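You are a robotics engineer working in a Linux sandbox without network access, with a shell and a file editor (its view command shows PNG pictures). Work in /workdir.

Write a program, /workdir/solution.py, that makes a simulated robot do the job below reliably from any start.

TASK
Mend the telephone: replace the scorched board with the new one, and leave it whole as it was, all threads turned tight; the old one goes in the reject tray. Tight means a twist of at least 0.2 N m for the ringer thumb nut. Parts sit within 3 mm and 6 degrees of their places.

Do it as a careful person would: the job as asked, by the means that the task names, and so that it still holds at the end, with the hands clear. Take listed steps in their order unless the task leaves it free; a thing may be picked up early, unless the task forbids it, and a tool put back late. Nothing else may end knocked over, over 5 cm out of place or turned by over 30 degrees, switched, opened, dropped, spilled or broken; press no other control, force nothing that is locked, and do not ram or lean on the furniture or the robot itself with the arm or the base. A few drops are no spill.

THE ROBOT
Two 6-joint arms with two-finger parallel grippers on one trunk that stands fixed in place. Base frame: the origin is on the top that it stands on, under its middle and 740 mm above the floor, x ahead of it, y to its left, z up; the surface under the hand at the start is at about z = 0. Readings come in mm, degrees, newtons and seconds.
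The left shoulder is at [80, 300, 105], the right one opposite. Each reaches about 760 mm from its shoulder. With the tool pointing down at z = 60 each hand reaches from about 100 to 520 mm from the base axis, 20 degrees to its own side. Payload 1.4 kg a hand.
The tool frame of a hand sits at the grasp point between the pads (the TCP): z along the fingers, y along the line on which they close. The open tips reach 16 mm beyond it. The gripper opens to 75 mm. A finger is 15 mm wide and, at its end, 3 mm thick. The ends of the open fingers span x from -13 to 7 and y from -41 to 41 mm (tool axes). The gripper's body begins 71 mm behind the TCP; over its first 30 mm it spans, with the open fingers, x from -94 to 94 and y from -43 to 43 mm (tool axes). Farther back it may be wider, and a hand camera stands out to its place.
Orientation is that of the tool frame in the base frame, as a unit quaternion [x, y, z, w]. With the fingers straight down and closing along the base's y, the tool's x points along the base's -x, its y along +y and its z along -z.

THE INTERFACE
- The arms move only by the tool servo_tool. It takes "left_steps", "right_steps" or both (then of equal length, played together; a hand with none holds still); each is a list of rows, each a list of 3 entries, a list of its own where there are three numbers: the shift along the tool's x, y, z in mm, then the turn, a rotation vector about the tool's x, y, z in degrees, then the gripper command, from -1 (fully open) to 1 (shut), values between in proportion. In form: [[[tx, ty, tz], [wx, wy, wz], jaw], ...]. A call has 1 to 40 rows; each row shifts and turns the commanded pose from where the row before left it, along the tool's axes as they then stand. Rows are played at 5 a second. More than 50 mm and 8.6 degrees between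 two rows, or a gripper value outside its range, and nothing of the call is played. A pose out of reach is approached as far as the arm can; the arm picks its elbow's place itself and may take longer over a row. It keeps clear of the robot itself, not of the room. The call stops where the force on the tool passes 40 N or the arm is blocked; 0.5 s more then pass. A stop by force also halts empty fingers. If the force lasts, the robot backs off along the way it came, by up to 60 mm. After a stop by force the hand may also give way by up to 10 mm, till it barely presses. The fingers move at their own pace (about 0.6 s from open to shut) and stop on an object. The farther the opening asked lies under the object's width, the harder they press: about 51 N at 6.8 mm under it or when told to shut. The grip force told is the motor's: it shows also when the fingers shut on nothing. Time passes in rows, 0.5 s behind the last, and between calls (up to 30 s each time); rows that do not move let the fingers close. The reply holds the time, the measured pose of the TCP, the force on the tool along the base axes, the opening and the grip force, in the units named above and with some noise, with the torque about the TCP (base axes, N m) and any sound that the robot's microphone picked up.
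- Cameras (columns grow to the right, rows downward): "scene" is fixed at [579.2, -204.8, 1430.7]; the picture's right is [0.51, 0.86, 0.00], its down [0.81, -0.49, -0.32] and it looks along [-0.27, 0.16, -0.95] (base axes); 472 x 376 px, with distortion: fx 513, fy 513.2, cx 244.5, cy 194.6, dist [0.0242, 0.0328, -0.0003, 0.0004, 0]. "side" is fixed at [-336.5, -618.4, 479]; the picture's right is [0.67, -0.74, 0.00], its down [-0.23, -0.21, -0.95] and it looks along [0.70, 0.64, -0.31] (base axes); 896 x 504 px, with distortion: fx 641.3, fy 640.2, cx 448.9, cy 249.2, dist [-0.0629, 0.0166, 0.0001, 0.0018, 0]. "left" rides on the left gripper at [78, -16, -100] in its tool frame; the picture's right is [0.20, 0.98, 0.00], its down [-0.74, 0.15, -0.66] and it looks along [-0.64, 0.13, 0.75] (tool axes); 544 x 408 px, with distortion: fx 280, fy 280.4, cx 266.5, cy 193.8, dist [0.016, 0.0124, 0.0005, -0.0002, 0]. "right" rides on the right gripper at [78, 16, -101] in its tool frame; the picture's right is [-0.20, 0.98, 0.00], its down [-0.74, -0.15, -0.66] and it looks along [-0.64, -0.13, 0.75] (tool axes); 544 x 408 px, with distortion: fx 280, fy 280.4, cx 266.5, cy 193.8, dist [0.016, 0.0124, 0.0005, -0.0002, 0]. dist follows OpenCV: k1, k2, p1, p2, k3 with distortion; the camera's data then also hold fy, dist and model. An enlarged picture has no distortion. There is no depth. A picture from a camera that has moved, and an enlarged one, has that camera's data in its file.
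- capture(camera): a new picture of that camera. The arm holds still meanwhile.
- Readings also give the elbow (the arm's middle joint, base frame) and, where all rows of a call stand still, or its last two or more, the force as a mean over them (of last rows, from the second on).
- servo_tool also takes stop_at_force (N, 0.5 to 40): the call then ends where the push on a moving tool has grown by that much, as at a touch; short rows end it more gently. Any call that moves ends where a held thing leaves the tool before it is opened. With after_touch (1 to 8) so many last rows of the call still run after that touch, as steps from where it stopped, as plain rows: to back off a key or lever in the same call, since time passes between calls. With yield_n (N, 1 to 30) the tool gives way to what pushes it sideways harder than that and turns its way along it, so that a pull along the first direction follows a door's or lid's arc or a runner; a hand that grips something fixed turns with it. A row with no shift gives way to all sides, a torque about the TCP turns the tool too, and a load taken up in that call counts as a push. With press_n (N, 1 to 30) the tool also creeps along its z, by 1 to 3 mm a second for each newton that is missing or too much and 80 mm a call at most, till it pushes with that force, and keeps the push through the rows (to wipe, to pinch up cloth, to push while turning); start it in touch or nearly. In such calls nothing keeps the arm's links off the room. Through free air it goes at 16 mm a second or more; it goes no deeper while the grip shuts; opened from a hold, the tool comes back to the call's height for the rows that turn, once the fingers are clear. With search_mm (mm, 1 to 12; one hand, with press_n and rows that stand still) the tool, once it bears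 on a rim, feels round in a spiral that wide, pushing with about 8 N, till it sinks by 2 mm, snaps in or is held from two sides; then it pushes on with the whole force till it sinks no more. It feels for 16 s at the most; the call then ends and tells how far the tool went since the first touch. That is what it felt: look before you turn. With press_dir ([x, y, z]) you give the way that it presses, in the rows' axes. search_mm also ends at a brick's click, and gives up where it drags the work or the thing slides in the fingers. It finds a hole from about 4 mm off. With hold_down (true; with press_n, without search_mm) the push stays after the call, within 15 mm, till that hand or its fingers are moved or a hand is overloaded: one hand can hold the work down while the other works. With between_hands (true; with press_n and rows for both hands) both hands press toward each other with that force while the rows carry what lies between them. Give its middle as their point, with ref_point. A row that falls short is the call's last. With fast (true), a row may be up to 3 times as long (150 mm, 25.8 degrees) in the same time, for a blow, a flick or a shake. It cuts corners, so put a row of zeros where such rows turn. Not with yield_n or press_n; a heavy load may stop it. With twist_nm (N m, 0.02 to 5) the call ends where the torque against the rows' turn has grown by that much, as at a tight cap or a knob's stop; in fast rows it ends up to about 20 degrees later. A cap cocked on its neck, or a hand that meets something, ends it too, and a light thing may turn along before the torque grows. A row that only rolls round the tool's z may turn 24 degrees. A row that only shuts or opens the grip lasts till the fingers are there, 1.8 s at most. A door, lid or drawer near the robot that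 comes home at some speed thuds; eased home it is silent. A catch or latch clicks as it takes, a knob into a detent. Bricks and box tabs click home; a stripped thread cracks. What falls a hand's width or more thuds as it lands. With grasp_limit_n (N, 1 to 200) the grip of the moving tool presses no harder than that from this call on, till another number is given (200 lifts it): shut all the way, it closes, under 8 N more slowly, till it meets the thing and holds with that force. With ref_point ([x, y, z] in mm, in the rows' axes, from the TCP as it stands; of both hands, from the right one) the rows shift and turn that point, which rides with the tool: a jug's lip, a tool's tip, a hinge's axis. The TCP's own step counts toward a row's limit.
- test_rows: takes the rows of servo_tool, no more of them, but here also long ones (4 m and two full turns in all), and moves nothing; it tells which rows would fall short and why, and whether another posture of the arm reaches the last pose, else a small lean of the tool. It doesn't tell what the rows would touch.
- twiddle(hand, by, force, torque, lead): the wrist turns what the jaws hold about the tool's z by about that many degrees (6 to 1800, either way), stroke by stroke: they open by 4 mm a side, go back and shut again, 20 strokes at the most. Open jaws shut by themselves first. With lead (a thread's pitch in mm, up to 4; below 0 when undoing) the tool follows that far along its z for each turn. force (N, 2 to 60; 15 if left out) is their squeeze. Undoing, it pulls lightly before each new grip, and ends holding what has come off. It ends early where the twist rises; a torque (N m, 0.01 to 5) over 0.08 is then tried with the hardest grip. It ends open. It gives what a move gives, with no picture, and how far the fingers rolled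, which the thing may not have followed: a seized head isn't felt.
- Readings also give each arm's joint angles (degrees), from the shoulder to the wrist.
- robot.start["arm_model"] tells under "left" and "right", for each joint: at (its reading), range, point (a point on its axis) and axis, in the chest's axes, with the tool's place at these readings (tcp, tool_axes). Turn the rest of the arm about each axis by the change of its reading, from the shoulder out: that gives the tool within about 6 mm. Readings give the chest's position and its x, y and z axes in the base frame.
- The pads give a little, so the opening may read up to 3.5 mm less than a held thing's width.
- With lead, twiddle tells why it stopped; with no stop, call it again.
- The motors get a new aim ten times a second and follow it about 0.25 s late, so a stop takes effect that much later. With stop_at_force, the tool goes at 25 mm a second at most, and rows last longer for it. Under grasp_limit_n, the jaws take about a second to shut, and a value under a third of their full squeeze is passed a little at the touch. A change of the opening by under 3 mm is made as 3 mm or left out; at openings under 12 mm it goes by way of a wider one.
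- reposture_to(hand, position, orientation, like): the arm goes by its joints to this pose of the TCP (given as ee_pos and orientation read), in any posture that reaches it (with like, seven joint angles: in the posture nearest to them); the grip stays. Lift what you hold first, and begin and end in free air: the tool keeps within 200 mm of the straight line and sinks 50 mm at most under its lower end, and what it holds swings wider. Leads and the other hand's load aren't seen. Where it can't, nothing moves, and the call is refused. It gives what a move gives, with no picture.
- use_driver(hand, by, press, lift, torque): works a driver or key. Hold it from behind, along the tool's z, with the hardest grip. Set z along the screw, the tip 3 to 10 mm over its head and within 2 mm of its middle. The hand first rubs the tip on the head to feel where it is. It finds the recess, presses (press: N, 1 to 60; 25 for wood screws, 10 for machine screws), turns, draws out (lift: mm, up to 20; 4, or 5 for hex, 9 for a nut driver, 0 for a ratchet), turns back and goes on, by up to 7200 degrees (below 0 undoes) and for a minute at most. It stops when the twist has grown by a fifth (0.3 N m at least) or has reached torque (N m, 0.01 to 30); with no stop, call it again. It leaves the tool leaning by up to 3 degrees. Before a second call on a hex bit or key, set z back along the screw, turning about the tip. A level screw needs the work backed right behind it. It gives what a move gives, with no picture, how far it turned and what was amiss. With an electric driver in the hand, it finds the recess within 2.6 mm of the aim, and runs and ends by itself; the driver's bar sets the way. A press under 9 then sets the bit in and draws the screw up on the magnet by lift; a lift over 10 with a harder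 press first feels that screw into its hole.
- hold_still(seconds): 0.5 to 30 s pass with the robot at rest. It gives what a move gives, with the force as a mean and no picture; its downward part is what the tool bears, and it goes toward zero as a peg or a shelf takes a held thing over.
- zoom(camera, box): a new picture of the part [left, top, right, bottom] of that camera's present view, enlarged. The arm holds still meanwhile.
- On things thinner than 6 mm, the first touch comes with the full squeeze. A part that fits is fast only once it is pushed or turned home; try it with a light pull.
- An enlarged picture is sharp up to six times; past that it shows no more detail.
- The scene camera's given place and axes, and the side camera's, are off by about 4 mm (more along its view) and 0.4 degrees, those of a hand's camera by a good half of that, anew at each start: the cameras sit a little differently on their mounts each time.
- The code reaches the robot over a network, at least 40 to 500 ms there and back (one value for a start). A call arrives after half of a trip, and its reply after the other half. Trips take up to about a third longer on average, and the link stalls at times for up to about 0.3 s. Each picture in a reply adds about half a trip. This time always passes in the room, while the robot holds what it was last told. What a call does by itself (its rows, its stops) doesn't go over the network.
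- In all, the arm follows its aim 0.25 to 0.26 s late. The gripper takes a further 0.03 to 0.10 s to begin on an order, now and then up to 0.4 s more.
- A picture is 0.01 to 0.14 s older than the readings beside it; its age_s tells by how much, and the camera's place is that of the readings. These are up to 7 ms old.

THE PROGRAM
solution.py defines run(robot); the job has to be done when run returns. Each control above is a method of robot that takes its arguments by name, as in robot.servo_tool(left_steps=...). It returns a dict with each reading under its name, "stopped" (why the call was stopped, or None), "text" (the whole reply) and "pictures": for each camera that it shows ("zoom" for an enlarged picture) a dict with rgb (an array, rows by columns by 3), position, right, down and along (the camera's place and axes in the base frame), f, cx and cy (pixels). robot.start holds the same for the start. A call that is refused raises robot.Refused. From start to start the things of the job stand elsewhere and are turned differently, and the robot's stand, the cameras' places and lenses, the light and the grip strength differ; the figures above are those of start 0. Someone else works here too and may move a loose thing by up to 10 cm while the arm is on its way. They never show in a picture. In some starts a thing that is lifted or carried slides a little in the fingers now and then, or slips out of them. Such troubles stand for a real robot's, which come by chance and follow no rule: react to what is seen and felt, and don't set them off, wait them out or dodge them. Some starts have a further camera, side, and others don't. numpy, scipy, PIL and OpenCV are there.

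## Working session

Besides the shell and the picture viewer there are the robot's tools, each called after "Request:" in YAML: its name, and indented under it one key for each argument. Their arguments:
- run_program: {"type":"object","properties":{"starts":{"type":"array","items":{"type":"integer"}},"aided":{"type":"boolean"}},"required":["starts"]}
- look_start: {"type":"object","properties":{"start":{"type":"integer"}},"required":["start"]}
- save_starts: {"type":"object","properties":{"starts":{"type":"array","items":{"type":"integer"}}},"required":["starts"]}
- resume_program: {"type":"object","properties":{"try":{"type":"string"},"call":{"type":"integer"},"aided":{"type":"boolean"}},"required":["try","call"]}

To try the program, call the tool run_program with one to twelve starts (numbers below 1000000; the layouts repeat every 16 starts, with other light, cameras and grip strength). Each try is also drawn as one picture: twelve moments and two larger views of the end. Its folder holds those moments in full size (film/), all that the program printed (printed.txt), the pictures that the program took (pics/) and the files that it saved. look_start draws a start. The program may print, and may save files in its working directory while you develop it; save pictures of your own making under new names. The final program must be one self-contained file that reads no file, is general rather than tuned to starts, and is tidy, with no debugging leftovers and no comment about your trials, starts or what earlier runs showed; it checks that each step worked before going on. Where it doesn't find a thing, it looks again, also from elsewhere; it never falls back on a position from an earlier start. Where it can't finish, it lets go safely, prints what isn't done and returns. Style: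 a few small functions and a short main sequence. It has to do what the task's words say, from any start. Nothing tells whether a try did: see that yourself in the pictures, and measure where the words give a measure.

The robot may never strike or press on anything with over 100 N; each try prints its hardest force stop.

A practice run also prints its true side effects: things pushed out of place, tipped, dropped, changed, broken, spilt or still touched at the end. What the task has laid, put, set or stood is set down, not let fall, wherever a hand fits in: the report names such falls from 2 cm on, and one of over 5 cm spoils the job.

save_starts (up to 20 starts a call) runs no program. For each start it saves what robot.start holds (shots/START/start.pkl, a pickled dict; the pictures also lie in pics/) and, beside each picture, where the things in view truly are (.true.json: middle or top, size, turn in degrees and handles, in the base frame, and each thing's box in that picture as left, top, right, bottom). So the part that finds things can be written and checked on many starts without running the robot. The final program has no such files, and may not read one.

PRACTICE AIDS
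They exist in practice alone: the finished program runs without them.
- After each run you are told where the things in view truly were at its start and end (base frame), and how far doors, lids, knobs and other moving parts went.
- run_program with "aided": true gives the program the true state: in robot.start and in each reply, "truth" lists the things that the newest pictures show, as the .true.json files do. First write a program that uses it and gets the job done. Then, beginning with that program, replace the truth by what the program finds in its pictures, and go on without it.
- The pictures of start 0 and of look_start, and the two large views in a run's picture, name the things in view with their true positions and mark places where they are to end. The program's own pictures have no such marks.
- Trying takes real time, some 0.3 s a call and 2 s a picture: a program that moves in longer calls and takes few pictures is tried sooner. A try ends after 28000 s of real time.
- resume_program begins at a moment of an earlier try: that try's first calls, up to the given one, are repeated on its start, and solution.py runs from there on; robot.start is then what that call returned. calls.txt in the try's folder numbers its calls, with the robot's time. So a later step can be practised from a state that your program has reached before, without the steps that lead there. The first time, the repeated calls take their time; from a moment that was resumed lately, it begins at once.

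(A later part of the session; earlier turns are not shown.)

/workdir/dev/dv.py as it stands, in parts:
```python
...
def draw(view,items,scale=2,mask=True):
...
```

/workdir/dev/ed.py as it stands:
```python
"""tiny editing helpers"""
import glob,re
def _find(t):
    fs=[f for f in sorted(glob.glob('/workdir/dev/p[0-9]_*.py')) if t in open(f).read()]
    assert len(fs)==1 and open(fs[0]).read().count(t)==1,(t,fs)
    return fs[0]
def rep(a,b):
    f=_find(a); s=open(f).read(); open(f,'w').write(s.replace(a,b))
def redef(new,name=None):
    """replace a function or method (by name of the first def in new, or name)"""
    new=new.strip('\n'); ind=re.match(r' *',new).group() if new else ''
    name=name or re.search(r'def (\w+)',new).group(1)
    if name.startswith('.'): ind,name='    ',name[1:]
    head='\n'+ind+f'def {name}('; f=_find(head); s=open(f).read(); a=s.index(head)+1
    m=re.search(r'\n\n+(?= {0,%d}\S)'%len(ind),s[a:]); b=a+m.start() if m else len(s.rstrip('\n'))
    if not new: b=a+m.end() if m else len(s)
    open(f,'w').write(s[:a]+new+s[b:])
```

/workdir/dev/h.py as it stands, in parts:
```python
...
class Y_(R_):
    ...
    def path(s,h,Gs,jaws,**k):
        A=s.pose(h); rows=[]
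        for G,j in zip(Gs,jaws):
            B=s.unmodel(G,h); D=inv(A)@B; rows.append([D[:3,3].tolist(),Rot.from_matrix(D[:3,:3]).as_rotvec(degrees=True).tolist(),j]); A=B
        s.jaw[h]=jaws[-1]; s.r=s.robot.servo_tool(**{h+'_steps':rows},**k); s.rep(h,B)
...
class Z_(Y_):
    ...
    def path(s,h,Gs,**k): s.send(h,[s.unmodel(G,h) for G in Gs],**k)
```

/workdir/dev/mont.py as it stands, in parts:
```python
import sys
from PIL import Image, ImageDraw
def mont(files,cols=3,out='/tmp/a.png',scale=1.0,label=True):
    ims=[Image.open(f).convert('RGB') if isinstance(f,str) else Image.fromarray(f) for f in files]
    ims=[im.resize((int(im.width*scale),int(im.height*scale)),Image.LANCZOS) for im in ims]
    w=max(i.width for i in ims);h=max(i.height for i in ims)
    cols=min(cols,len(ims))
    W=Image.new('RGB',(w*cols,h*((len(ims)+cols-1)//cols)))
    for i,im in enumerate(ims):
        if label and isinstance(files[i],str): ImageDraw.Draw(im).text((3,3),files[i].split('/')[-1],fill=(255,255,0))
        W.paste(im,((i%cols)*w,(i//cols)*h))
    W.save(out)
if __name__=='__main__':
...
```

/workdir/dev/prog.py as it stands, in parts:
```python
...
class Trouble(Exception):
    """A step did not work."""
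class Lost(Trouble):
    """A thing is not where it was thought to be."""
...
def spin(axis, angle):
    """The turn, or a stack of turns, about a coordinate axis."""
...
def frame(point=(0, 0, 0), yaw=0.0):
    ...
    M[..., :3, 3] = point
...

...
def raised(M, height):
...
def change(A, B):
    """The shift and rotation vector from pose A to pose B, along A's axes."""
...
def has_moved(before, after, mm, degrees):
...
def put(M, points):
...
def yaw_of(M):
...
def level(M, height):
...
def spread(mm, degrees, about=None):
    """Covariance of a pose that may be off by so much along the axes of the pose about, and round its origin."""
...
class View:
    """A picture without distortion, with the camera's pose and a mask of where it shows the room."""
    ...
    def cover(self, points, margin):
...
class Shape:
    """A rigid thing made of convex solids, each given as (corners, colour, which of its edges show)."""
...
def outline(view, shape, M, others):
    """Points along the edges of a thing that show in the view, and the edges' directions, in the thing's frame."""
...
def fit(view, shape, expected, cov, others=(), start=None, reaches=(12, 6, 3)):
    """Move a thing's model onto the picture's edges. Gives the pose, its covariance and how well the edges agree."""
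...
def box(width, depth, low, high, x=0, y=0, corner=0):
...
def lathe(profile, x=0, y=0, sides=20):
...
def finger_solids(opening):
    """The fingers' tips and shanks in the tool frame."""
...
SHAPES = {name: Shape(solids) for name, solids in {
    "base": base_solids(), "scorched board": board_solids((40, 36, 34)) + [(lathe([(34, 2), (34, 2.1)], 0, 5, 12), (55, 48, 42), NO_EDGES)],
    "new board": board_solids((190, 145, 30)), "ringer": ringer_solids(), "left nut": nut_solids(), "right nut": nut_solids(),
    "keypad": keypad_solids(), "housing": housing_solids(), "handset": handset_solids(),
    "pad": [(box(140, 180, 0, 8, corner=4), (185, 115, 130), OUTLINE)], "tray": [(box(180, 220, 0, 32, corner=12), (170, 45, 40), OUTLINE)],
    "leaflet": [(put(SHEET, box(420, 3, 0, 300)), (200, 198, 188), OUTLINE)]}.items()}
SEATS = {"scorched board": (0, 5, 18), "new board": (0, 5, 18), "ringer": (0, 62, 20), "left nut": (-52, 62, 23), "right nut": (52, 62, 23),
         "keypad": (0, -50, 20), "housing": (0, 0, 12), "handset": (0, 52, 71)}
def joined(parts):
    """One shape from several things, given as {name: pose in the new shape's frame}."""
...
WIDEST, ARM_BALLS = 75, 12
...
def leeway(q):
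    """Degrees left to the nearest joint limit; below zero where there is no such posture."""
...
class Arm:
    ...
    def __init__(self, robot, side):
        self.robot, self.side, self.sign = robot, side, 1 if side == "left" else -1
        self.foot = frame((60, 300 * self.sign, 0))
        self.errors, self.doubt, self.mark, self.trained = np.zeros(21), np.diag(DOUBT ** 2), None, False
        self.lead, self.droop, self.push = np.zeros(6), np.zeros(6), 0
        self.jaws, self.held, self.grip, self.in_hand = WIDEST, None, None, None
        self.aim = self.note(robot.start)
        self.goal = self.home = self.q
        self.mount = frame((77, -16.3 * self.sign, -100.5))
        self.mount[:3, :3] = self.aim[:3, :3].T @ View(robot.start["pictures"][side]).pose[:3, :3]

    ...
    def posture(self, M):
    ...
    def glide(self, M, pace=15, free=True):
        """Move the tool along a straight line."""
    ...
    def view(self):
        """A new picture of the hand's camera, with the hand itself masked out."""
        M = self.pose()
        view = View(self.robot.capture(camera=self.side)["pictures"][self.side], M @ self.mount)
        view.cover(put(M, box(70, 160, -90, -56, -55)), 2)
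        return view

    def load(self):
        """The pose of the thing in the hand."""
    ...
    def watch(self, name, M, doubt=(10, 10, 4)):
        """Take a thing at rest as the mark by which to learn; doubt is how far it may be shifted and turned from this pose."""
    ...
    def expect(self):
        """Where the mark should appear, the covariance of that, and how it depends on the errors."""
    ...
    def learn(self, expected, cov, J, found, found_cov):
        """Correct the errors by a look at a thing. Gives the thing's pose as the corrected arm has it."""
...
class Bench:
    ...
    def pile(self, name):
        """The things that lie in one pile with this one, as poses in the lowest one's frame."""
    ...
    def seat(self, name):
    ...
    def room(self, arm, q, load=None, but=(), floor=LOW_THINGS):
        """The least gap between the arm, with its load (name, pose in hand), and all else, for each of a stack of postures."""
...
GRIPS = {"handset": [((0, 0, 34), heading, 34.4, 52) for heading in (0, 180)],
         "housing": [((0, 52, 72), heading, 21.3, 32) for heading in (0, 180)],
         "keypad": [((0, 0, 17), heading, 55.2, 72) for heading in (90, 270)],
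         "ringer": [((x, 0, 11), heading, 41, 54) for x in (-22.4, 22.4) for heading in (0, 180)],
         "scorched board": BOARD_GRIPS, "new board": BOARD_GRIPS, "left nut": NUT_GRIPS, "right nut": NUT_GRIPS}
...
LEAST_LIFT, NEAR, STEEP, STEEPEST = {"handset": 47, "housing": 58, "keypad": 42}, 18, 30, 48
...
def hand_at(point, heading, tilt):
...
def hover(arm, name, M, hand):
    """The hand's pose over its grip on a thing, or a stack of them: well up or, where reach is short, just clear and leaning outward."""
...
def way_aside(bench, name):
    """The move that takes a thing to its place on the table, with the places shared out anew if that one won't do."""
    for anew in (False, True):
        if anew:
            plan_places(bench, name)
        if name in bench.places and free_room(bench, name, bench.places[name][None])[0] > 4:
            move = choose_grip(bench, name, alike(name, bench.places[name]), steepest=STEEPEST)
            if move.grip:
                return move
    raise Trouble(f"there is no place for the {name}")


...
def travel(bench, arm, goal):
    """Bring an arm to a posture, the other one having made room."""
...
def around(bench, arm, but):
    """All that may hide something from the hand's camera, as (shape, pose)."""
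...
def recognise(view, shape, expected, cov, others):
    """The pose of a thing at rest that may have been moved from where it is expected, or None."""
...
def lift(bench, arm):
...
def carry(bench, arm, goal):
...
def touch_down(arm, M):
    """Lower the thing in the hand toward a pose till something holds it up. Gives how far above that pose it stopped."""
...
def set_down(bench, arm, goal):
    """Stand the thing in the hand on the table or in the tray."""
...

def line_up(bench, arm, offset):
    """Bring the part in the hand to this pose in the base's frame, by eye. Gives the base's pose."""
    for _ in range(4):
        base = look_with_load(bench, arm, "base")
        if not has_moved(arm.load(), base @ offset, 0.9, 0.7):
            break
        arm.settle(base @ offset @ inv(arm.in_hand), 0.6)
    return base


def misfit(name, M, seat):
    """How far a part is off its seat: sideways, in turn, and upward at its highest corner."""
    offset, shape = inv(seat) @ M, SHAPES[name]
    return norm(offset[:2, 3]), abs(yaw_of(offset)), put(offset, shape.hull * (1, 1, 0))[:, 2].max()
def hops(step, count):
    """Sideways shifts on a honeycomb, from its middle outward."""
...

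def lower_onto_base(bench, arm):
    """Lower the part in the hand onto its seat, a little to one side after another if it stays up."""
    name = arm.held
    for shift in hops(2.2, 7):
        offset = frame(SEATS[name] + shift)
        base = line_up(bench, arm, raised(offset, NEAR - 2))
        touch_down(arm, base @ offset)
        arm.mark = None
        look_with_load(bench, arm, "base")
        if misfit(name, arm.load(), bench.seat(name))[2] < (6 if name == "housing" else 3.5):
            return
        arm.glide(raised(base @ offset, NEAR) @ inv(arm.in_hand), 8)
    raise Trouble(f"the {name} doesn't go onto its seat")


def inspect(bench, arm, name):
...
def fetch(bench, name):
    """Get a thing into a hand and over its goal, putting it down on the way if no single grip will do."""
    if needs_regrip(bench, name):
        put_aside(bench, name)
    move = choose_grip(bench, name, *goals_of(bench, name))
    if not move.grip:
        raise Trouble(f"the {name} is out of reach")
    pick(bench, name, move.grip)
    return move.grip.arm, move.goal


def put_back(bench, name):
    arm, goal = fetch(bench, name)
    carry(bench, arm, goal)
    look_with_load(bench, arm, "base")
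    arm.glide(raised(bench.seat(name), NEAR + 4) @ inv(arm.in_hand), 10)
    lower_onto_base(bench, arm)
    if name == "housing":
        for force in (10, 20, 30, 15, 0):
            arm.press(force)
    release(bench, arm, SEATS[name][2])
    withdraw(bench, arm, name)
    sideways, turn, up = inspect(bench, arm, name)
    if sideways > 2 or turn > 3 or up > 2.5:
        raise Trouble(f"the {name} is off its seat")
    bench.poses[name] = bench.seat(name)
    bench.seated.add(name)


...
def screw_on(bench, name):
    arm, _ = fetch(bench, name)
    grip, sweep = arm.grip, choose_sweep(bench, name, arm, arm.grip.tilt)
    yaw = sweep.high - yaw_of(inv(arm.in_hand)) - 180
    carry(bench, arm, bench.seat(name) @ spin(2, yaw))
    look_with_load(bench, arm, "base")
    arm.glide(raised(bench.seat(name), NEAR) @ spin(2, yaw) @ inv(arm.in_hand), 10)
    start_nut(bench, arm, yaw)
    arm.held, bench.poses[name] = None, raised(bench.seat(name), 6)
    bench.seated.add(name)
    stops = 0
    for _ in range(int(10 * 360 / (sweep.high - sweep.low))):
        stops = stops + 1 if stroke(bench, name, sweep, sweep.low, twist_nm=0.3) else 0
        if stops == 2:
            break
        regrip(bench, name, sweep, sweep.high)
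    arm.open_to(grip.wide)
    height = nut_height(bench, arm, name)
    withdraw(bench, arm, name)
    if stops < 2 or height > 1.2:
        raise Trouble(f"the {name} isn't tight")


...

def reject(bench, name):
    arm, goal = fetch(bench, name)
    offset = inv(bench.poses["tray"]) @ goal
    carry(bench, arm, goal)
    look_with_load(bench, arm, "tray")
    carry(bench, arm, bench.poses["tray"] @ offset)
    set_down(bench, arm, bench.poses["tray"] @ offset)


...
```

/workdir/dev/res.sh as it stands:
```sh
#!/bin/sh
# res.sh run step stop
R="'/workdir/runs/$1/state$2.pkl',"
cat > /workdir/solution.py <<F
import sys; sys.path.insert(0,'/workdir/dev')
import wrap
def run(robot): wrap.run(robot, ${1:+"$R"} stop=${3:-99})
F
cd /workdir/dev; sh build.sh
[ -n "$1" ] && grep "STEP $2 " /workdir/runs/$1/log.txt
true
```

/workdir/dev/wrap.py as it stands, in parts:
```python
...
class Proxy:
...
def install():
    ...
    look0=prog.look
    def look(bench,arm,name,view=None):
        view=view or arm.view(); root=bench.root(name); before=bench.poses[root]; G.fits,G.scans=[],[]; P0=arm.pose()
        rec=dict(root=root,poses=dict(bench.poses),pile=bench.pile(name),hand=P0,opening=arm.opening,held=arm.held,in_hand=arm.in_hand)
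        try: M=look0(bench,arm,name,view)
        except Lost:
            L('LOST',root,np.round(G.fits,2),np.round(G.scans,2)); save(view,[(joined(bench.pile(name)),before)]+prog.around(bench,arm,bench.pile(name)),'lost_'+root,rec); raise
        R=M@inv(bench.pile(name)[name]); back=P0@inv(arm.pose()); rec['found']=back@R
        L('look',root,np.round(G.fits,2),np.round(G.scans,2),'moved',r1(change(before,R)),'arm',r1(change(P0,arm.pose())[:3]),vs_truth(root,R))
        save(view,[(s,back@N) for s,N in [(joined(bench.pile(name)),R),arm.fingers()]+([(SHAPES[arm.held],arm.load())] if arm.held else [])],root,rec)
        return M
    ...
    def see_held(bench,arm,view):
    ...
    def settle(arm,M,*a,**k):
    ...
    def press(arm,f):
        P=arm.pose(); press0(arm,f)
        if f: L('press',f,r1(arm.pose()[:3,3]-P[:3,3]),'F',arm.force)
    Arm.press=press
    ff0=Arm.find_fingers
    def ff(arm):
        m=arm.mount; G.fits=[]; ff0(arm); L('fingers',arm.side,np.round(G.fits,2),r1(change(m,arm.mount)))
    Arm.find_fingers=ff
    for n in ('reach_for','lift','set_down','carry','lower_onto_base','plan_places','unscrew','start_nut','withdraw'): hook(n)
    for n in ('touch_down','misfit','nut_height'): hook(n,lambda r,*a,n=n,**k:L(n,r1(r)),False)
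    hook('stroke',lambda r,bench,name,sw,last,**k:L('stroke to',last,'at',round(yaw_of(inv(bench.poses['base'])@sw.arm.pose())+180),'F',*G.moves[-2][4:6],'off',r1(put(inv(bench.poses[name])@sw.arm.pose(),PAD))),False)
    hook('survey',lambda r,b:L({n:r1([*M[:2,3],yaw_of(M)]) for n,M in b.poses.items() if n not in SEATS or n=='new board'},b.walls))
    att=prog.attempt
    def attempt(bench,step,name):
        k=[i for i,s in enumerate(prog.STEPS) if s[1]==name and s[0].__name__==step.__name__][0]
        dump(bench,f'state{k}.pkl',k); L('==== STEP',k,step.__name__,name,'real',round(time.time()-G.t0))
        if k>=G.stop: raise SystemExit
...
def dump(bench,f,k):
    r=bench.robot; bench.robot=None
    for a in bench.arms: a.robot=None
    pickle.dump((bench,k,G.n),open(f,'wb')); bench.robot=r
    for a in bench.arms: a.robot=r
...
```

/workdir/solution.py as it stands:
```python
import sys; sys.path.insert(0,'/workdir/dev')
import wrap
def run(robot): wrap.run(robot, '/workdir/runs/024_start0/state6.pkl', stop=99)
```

```bash
cd /workdir/runs/026_start0/dbg; ls | tail -8; python3 /workdir/dev/mont.py 2 0.9 v0427_lost_base.jpg v0411_scorchedboard.jpg v0402_tray.jpg v0400_held_scorchedboard.jpg
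```

```text
v0421_newboard.jpg
v0421_newboard.pkl
v0425_held_newboard.jpg
v0425_held_newboard.pkl
v0427_held_newboard.jpg
v0427_held_newboard.pkl
v0427_lost_base.jpg
v0427_lost_base.pkl
```

View /tmp/a.png

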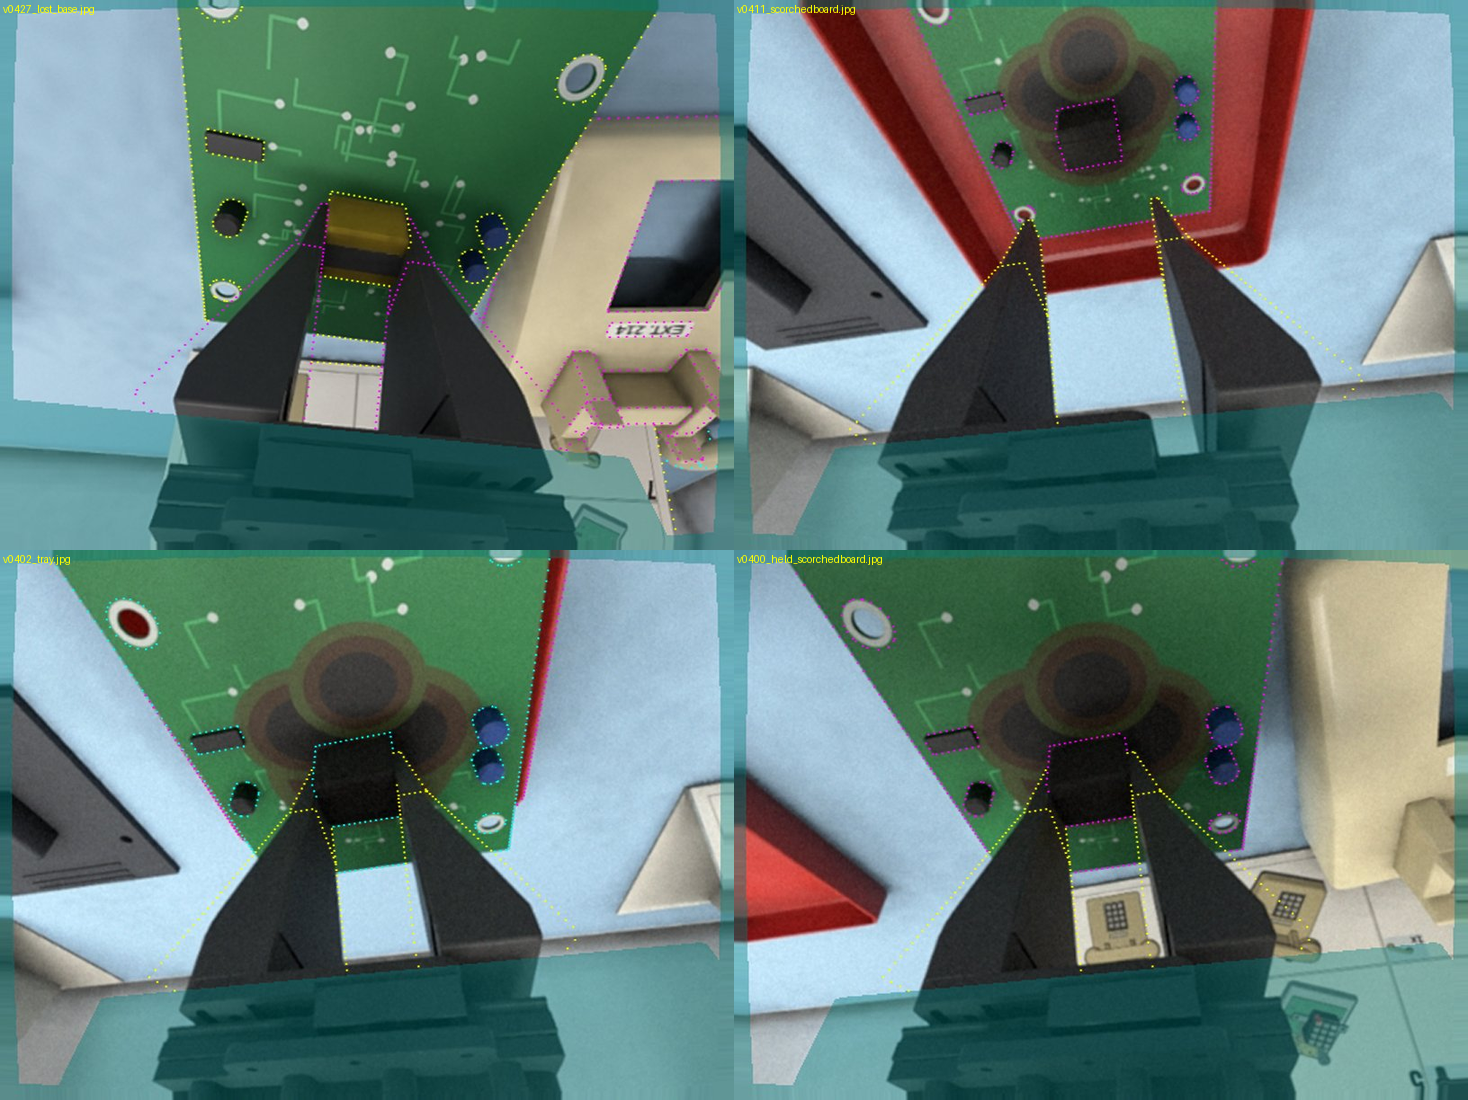

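```bash
cd /workdir/dev; cat > t17.py <<'E'
from dv import *
def loadview(f):
    png,clear,pose,f_,c,rec=pickle.load(open(f,'rb')); rgb=cv2.imdecode(png,1)
    v=View(dict(f=f_,cx=c[0],cy=c[1],rgb=rgb),pose); v.clear=np.unpackbits(clear)[:rgb.shape[0]*rgb.shape[1]].reshape(rgb.shape[:2]); return v,rec
if __name__=='__main__':
  b,k,n=pickle.load(open('../runs/026_start0/state8.pkl','rb')); v,rec=loadview('../runs/026_start0/dbg/v0427_lost_base.pkl'); a=b.arms[0]
  def count(name,M,hand,root='base'):
    H=M@hand; v.pose=H@a.mount; pile=b.pile(root)
    return len(outline(v,joined(pile),b.poses[root],[(SHAPES[name],M),(Shape(finger_solids(28)),H)])[0])
  del b.poses['new board']
  for name in ('new board','ringer','left nut','keypad','housing','handset'):
    for pt,hd,w,_ in GRIPS[name][:4]:
      hand=hand_at(pt,hd,6); S=b.seat(name)
      print(name,hd,[count(name,raised(S,h),hand) for h in (0,16,58)],[[count(name,frame((r*np.cos(t),r*np.sin(t),58))@S,hand) for t in np.arange(8)*np.pi/4] for r in (70,140,200)])
    b.poses[name]=b.seat(name); b.seated.add(name)
E
python3 t17.py
```

```text
new board 0 [271, 196, 28] [[56, 63, 0, 85, 103, 57, 18, 37], [29, 105, 42, 149, 87, 50, 31, 15], [34, 74, 37, 142, 94, 24, 0, 0]]
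new board 90 [254, 102, 0] [[0, 77, 105, 112, 0, 126, 117, 83], [0, 42, 59, 151, 19, 161, 69, 47], [0, 0, 145, 132, 21, 115, 194, 19]]
new board 180 [267, 196, 28] [[87, 42, 20, 76, 94, 101, 0, 82], [82, 32, 51, 37, 47, 150, 25, 118], [75, 21, 0, 0, 46, 115, 24, 132]]
new board 270 [234, 107, 4] [[0, 101, 123, 95, 5, 93, 108, 113], [22, 139, 75, 72, 5, 48, 61, 162], [24, 118, 217, 37, 0, 32, 159, 138]]
ringer 0 [457, 456, 412] [[339, 363, 362, 446, 538, 356, 272, 265], [209, 309, 274, 269, 522, 321, 89, 141], [110, 253, 187, 204, 408, 153, 0, 0]]
ringer 180 [411, 392, 320] [[240, 186, 197, 272, 351, 440, 445, 361], [254, 83, 0, 50, 229, 428, 296, 360], [136, 0, 0, 0, 280, 395, 187, 289]]
ringer 0 [343, 326, 242] [[244, 295, 425, 408, 328, 265, 135, 175], [164, 361, 373, 412, 314, 118, 0, 0], [69, 269, 276, 293, 230, 0, 0, 0]]
ringer 180 [525, 530, 548] [[432, 301, 318, 358, 552, 404, 307, 359], [354, 207, 212, 308, 381, 305, 203, 315], [202, 54, 0, 80, 348, 298, 86, 259]]
left nut 0 [617, 641, 654] [[548, 505, 457, 511, 677, 518, 502, 449], [362, 357, 311, 297, 627, 457, 250, 227], [178, 290, 237, 206, 509, 285, 0, 42]]
left nut 60 [591, 590, 523] [[261, 351, 463, 474, 525, 493, 446, 282], [0, 103, 328, 452, 460, 436, 308, 5], [0, 3, 199, 315, 319, 490, 172, 0]]
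left nut 120 [474, 436, 337] [[105, 52, 139, 336, 510, 504, 525, 333], [0, 0, 8, 255, 515, 571, 517, 219], [0, 0, 0, 150, 481, 441, 463, 119]]
left nut 180 [545, 537, 447] [[406, 230, 149, 269, 406, 556, 668, 537], [262, 0, 0, 0, 324, 686, 491, 538], [124, 0, 0, 0, 223, 569, 298, 413]]
keypad 90 [476, 405, 308] [[271, 304, 331, 365, 164, 264, 379, 291], [307, 335, 387, 262, 140, 198, 376, 383], [94, 197, 294, 295, 102, 169, 388, 268]]
keypad 270 [458, 360, 234] [[367, 392, 272, 212, 203, 200, 208, 366], [342, 506, 243, 89, 0, 24, 195, 420], [124, 406, 208, 0, 0, 0, 142, 468]]
housing 0 [104, 0, 0] [[0, 0, 0, 0, 64, 0, 0, 0], [0, 33, 32, 143, 257, 53, 0, 0], [0, 101, 99, 211, 319, 12, 0, 0]]
housing 180 [100, 0, 0] [[0, 0, 0, 33, 110, 65, 0, 0], [39, 0, 0, 6, 236, 228, 8, 58], [28, 0, 0, 0, 298, 304, 44, 154]]
handset 0 [449, 413, 326] [[387, 428, 367, 339, 417, 184, 89, 215], [252, 520, 264, 325, 362, 120, 0, 32], [100, 410, 207, 227, 305, 11, 0, 0]]
handset 180 [425, 395, 325] [[398, 234, 188, 289, 407, 399, 344, 369], [384, 109, 18, 35, 363, 382, 182, 388], [209, 12, 0, 0, 318, 395, 128, 368]]
```

```bash
cd /workdir/dev; cat > /tmp/e.py <<'E'
import sys; sys.path.insert(0,'/workdir/dev')
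from ed import *
redef('''
def look(bench, arm, name, view=None, just_seen=False):
    """Find a thing at rest, by the whole pile that it lies in, and learn the arm's errors from it. Gives the thing's pose."""
    view, root, pile = view or arm.view(), bench.root(name), bench.pile(name)
    shape, others, floor = joined(pile), around(bench, arm, pile), bench.poses[root][2, 3]
    if not arm.mark or arm.mark[0] != root:
        arm.watch(root, bench.poses[root])
    expected, cov, J = arm.expect()
    rough = expected if just_seen else recognise(view, shape, expected, cov, others)
    if rough is None:
        raise Lost(root)
    off = change(expected, rough)
    if off @ np.linalg.solve(cov + spread(1, 0.3), off) > 30:
        arm.watch(root, level(rough, floor))
        expected, cov, J = arm.expect()
    M = arm.learn(expected, cov, J, *fit(view, shape, expected, cov, others, rough, (4, 3))[:2])
    bench.shift(root, level(M, floor))
    return M @ pile[name]
''')
redef('''
def look_with_load(bench, arm, name, just_seen=False):
    view = arm.view()
    see_held(bench, arm, view)
    return look(bench, arm, name, view, just_seen)


def sight(bench, arm, q, name):
    """How many points of the edges of a thing's pile the camera would see in this posture."""
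    then, view, pile = copy(arm), copy(arm.last_view), bench.pile(name)
    then.q, view.pose = q, arm.pose(q) @ arm.mount
    return len(outline(view, joined(pile), bench.poses[bench.root(name)], around(bench, then, pile))[0])


def look_past_load(bench, arm, name, goal):
    """Carry the thing in the hand toward a goal, stop as far to one side as the camera needs to see the thing named, and look."""
    shifts = np.vstack([(0, 0, 0), *(lathe([(r, z)], sides=8) for r in (70, 140, 200) for z in (0, 50))])
    q = arm.posture(frame(shifts) @ hover(arm, arm.held, goal, inv(arm.in_hand)))
    can = leeway(q) > 3
    can[can] = bench.room(arm, q[can], (arm.held, arm.in_hand)) > np.where(shifts[can].any(1), 15, 0)
    if not can.any():
        raise Trouble(f"the {name} is out of reach")
    travel(bench, arm, max(zip(q[can], shifts[can]), key=lambda way: min(sight(bench, arm, way[0], name), 240) - norm(way[1]) / 2)[0])
    look_with_load(bench, arm, name)
''')
rep('''        view.cover(put(M, box(70, 160, -90, -56, -55)), 2)
        return view''','''        view.cover(put(M, box(70, 160, -90, -56, -55)), 2)
        self.last_view = view
        return view''')
rep("self.jaws, self.held, self.grip, self.in_hand = WIDEST, None, None, None","self.jaws, self.held, self.grip, self.in_hand, self.last_view = WIDEST, None, None, None, None")
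redef('''
def line_up(bench, arm, offset):
    """Bring the part in the hand to this pose in the base's frame, by eye. Gives the base's pose."""
    look_past_load(bench, arm, "base", bench.seat(arm.held) @ spin(2, yaw_of(offset)))
    carry(bench, arm, bench.seat(arm.held) @ spin(2, yaw_of(offset)))
    arm.glide(bench.poses["base"] @ raised(offset, 3) @ inv(arm.in_hand), 10)
    for _ in range(4):
        base = look_with_load(bench, arm, "base", just_seen=True)
        if not has_moved(arm.load(), base @ offset, 0.9, 0.7):
            break
        arm.settle(base @ offset @ inv(arm.in_hand), 0.6)
    return base
''')
redef('''
def lower_onto_base(bench, arm):
    """Lower the part in the hand onto its seat, a little to one side after another if it stays up."""
    name = arm.held
    for shift in hops(2.2, 7):
        offset = frame(SEATS[name] + shift)
        base = line_up(bench, arm, raised(offset, NEAR))
        touch_down(arm, base @ offset)
        see_held(bench, arm, arm.view())
        if misfit(name, arm.load(), base @ frame(SEATS[name]))[2] < (6 if name == "housing" else 3.5):
            return
        arm.mark = None
        lift(bench, arm)
    raise Trouble(f"the {name} doesn't go onto its seat")
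''')
rep('''    arm, goal = fetch(bench, name)
    carry(bench, arm, goal)
    look_with_load(bench, arm, "base")
    arm.glide(raised(bench.seat(name), NEAR + 4) @ inv(arm.in_hand), 10)
    lower_onto_base''','''    arm = fetch(bench, name).grip.arm
    lower_onto_base''')
rep("    return move.grip.arm, move.goal\n","    return move\n")
rep('''    arm, _ = fetch(bench, name)
''','''    arm = fetch(bench, name).grip.arm
''')
rep('''    carry(bench, arm, bench.seat(name) @ spin(2, yaw))
    look_with_load(bench, arm, "base")
    arm.glide(raised(bench.seat(name), NEAR) @ spin(2, yaw) @ inv(arm.in_hand), 10)
''','')
redef('''
def reject(bench, name):
    _, grip, goal = fetch(bench, name)
    offset = inv(bench.poses["tray"]) @ goal
    look_past_load(bench, grip.arm, "tray", goal)
    carry(bench, grip.arm, bench.poses["tray"] @ offset)
    set_down(bench, grip.arm, bench.poses["tray"] @ offset)
''')
E
python3 /tmp/e.py
python3 - <<'E'
s=open('/workdir/dev/wrap.py').read()
s=s.replace("def look(bench,arm,name,view=None):","def look(bench,arm,name,view=None,*aa,**kk):").replace("M=look0(bench,arm,name,view)","M=look0(bench,arm,name,view,*aa,**kk)")
s=s.replace("'start_nut','withdraw')","'start_nut','withdraw','line_up')")
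s=s.replace("    for a in bench.arms: a.robot=None\n","    for a in bench.arms: a.robot=None; a.last_view=None\n")
open('/workdir/dev/wrap.py','w').write(s)
E
sh res.sh 026_start0 8 99
```

```text
 411   818  ==== STEP 8 put_back new board real 64
```

Request:
resume_program:
  try: "runs/026_start0"
  call: 411
  aided: true

```text
start 0: the program ran to its end; ended at 892 s after 59 calls; force stops 0; side effects: none; picture: runs/027_start0/film.png
truly, at the start (base frame, mm): telephone base middle [270.0, 72.0, 16.0], turned -91.0 degrees; new board middle [262.0, 423.0, 20.0], turned -88.0 degrees; telephone keypad middle [220.0, 73.0, 41.0], turned -91.0 degrees; telephone handset middle [322.0, 71.0, 95.0], turned -91.0 degrees; telephone housing middle [270.0, 72.0, 62.0], turned -91.0 degrees; reject tray top [345.0, -250.0, 4.0], turned -90.0 degrees; reject tray middle [345.0, -250.0, 16.0], turned -90.0 degrees; leaflet middle [576.0, 180.0, 133.0], turned -87.0 degrees; antistatic pad middle [262.0, 422.0, 4.0], turned -91.0 degrees; closure cover middle [365.0, -505.0, 22.0], turned 0.0 degrees; cover thumb nut middle [359.0, -640.0, 8.0], turned 90.0 degrees; tray thumb nut middle [485.0, -640.0, 8.0], turned 90.0 degrees; cover thumb nut middle [297.0, -640.0, 8.0], turned 90.0 degrees; cover thumb nut middle [235.0, -640.0, 8.0], turned 90.0 degrees
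truly, at the end (base frame, mm): telephone base middle [269.0, 72.0, 16.0], turned -91.0 degrees; new board middle [273.0, 73.0, 30.0], turned -91.0 degrees; bell ringer middle [125.0, -464.0, 12.0], turned 53.0 degrees; telephone keypad middle [156.0, -102.0, 21.0], turned -39.0 degrees; telephone handset middle [474.0, 513.0, 24.0], turned -26.0 degrees; ringer thumb nut middle [-1.0, 482.0, 18.0], turned -154.0 degrees; ringer thumb nut middle [111.0, 463.0, 18.0], turned 20.0 degrees; telephone housing middle [344.0, 261.0, 50.0], turned -78.0 degrees; scorched board middle [346.0, -251.0, 16.0], turned -90.0 degrees; reject tray top [345.0, -250.0, 4.0], turned -90.0 degrees; reject tray middle [345.0, -250.0, 16.0], turned -90.0 degrees; leaflet middle [576.0, 180.0, 133.0], turned -87.0 degrees; closure cover middle [365.0, -505.0, 22.0], turned 0.0 degrees; antistatic pad middle [261.0, 422.0, 4.0], turned -91.0 degrees; cover thumb nut middle [235.0, -640.0, 8.0], turned 90.0 degrees; cover thumb nut middle [297.0, -640.0, 8.0], turned 90.0 degrees
```

```bash
cd /workdir; cut -c1-200 runs/027_start0/log.txt | grep -v "jaws" | tail -52; ls runs/027_start0/dbg | grep jpg | tail -12 | tr '\n' ' '
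```

```text
 419   830   settle 0 [0.3, 0.3, 0.8, -0.0, -0.2, 0.1]
 421   832  look new board [0.57 0.57 0.57] [0.73 0.73] moved [-0.2, 0.3, 0.0, -0.1, -0.0, -0.1] arm [-0.0, -0.0, -0.0] T[9.8, 6.8, 0.0, -0.7] 0
 421   832  lift
 423   837   settle 1 [0.4, -0.8, 2.6, 0.0, 0.1, -0.1]
 424   837   held new board [0.55] slid [-0.0, -0.0, 0.1, -0.0, -0.1, -0.0] o 27.4 T[10.6, 5.2, 0.5, -0.6] 0
 424   837  lower_onto_base
 424   837   line_up
 426   844    held new board [0.6] slid [0.0, -0.0, -0.0, 0.0, -0.0, 0.0] o 27.4 T[11.7, 0.7, 1.1, -0.9] 0
 426   844    look base [0.46 0.46 0.45] [0.65 0.66] moved [0.5, 1.5, 0.0, 0.0, 0.0, 1.3] arm [0.1, -0.0, 0.0] T[10.6, 4.6, 0.0, 0.4] 0
 426   844    carry
 429   849    held new board [0.58] slid [0.0, -0.1, -0.0, -0.0, 0.1, -0.1] o 27.4 T[11.8, 2.6, 0.8, -0.8] 0
 429   849    look base [0.38] [] moved [-0.5, 0.6, -0.0, -0.0, 0.0, 0.5] arm [-0.0, -0.0, -0.1] T[10.1, 5.2, -0.0, 0.9] 0
 434   854    settle 5 [0.2, 0.1, -0.3, -0.1, 0.0, -0.0]
 435   854    held new board [0.58] slid [-0.0, 0.1, 0.1, 0.0, -0.0, 0.1] o 27.4 T[11.2, 2.6, 1.4, -1.0] 0
 435   854    look base [0.55] [] moved [0.7, -0.7, 0.1, 0.1, -0.0, -1.0] arm [-0.0, 0.1, 0.1] T[10.9, 4.5, 0.1, -0.1] 0
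 437   856    settle 2 [-0.0, -0.3, -0.3, 0.3, -0.2, 0.2]
 438   856    held new board [0.58] slid [-0.0, 0.0, 0.0, 0.0, -0.0, 0.0] o 27.4 T[11.4, 2.3, 1.4, -1.3] 0
 438   856    look base [0.28] [] moved [-0.3, 0.1, 0.0, -0.1, -0.0, 0.6] arm [-0.0, -0.0, -0.0] T[10.6, 4.5, 0.0, 0.6] 0
 444   861    settle 6 [0.8, -0.9, 0.2, 0.0, -0.1, 0.1]
 445   861    held new board [0.58] slid [0.0, 0.0, -0.0, 0.0, -0.0, 0.0] o 27.4 T[11.5, 1.7, 0.8, -0.6] 0
 445   861    look base [0.6] [] moved [0.5, -0.3, 0.1, 0.1, -0.0, -0.8] arm [-0.0, 0.2, 0.1] T[11.0, 4.3, 0.1, -0.2] 0
 446   864   touch_down 12.4
 447   864   held new board [0.58] slid [0.1, -0.1, -0.1, -0.1, -0.1, -0.1] o 27.4 T[12.6, 1.9, 1.5, -1.1] 1
 447   864   misfit [1.5, 0.1, 13.7]
 447   864   lift
 449   868    settle 1 [-0.4, 1.1, -0.1, 0.1, 0.1, -0.2]
 450   868    held new board [0.59] slid [-0.1, 0.0, 0.1, 0.1, 0.1, 0.1] o 27.4 T[10.6, 2.3, 2.6, -0.8] 1
 450   868   line_up
 452   871    held new board [0.58] slid [0.0, -0.0, -0.0, -0.0, -0.0, 0.0] o 27.4 T[10.2, 0.1, 0.6, -0.2] 0
 452   871    look base [0.32 0.42 0.4 ] [0.68 0.64] moved [-0.5, -2.9, 0.2, 0.0, 0.0, -0.5] arm [-0.1, -0.0, 0.1] T[10.5, 1.4, 0.2, -0.7] 0
 452   871    carry
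 455   877    held new board [0.59] slid [0.0, 0.0, -0.0, 0.0, 0.0, -0.0] o 27.4 T[11.0, 3.4, 0.3, -0.9] 0
 455   877    look base [0.68] [] moved [-0.4, 0.0, -0.0, -0.0, 0.0, 0.2] arm [0.0, 0.0, -0.0] T[10.0, 1.4, -0.0, -0.5] 0
 457   879    settle 2 [-0.1, -0.2, 0.5, -0.3, -0.0, -0.0]
 458   879    held new board [0.58] slid [-0.0, -0.0, 0.0, -0.0, 0.0, -0.0] o 27.4 T[11.2, 2.5, 0.5, -0.5] 0
 458   879    look base [0.69] [] moved [0.8, 0.2, 0.2, 0.0, -0.1, -0.1] arm [0.0, 0.1, 0.1] T[10.8, 1.6, 0.2, -0.6] 0
 462   882    settle 4 [0.5, -0.2, -0.0, -0.1, 0.1, 0.0]
 463   882    held new board [0.58] slid [0.0, 0.0, 0.0, 0.0, 0.0, -0.0] o 27.4 T[11.1, 2.0, 0.2, -0.7] 0
 463   882    look base [0.68] [] moved [-0.3, 0.0, 0.0, 0.0, -0.0, 0.0] arm [0.0, 0.0, 0.0] T[10.5, 1.6, 0.0, -0.6] 0
 464   885   touch_down -0.1
 465   885   held new board [0.58] slid [0.0, 0.0, -0.0, 0.1, 0.0, 0.0] o 27.4 T[12.2, 2.8, -0.1, -0.6] 0
 465   885   misfit [0.5, 0.0, -0.0]
 467   887  withdraw new board
 470   891  look base [0.68 0.68 0.68] [0.58 0.59] moved [-1.3, 2.7, -0.1, 0.0, 0.0, 0.2] arm [0.1, -0.0, -0.1] T[9.2, 4.3, -0.1, -0.4] 0
 470   891  misfit [2.3, 0.0, 0.3]
 470   891  EXC Traceback (most recent call last):
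  File "/workdir/dev/prog.py", line 1402, in run
  File "/workdir/dev/prog.py", line 1395, in attempt
  File "/workdir/dev/prog.py", line 1260, in put_back
prog.Trouble: the new board is off its seat

 470   891  real 74
v0447_held_newboard.jpg v0450_held_newboard.jpg v0452_base.jpg v0452_held_newboard.jpg v0455_base.jpg v0455_held_newboard.jpg v0458_base.jpg v0458_held_newboard.jpg v0463_base.jpg v0463_held_newboard.jpg v0465_held_newboard.jpg v0470_base.jpg 
```

```bash
cd /workdir/runs/027_start0/dbg; python3 /workdir/dev/mont.py 2 0.95 v0426_base.jpg v0435_base.jpg v0458_base.jpg v0470_base.jpg
```

```text
(no output)
```

View /tmp/a.png

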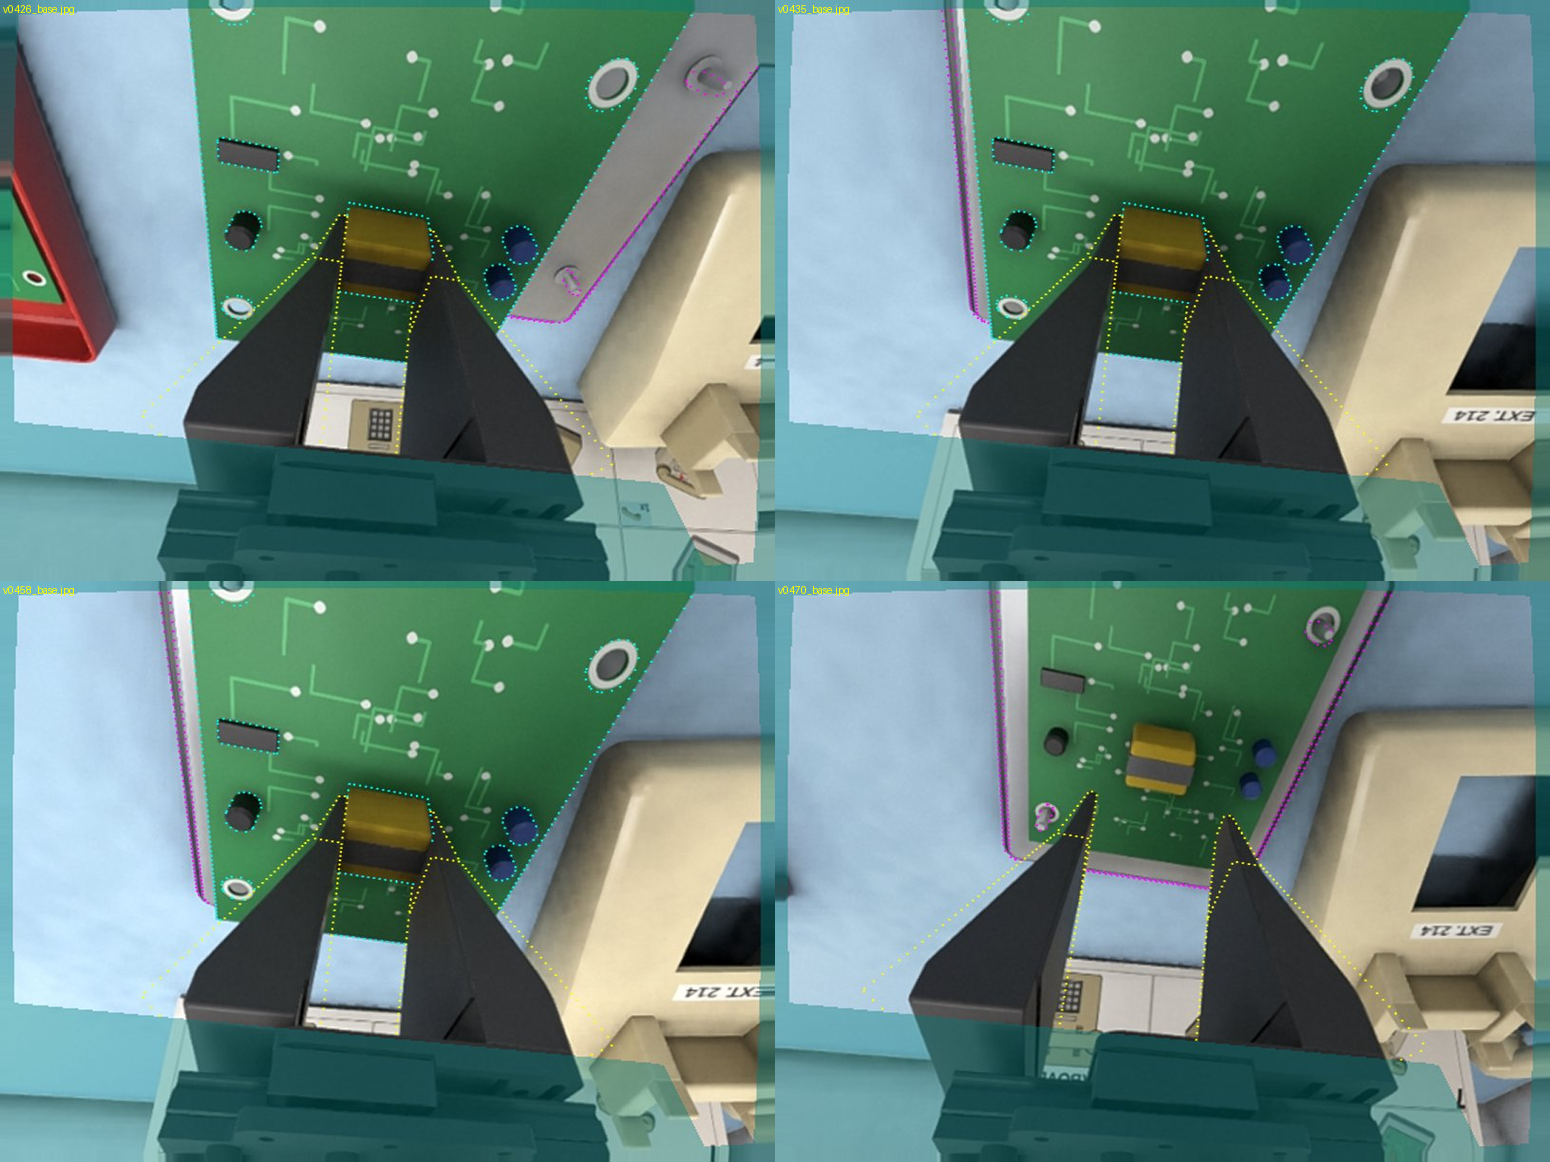

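```bash
cd /workdir/dev; cat > t18.py <<'E'
from t17 import *
ims=[]
for f,boxes in (('v0426_base',[(400,0,544,110),(340,150,484,260)]),('v0470_base',[(130,130,274,240),(310,130,454,240),(340,0,484,110)]),('v0452_base',[(0,0,544,408)])):
    v,rec=loadview(f'../runs/027_start0/dbg/{f}.pkl'); im=draw(v,[(SHAPES['base'],rec['found'])],5,False)
    for l,t,r,b in boxes: ims.append(cv2.resize(im[t*5:b*5,l*5:r*5],(720,550),interpolation=cv2.INTER_AREA))
mont(ims,2)
E
python3 t18.py
```

```text
(no output)
```

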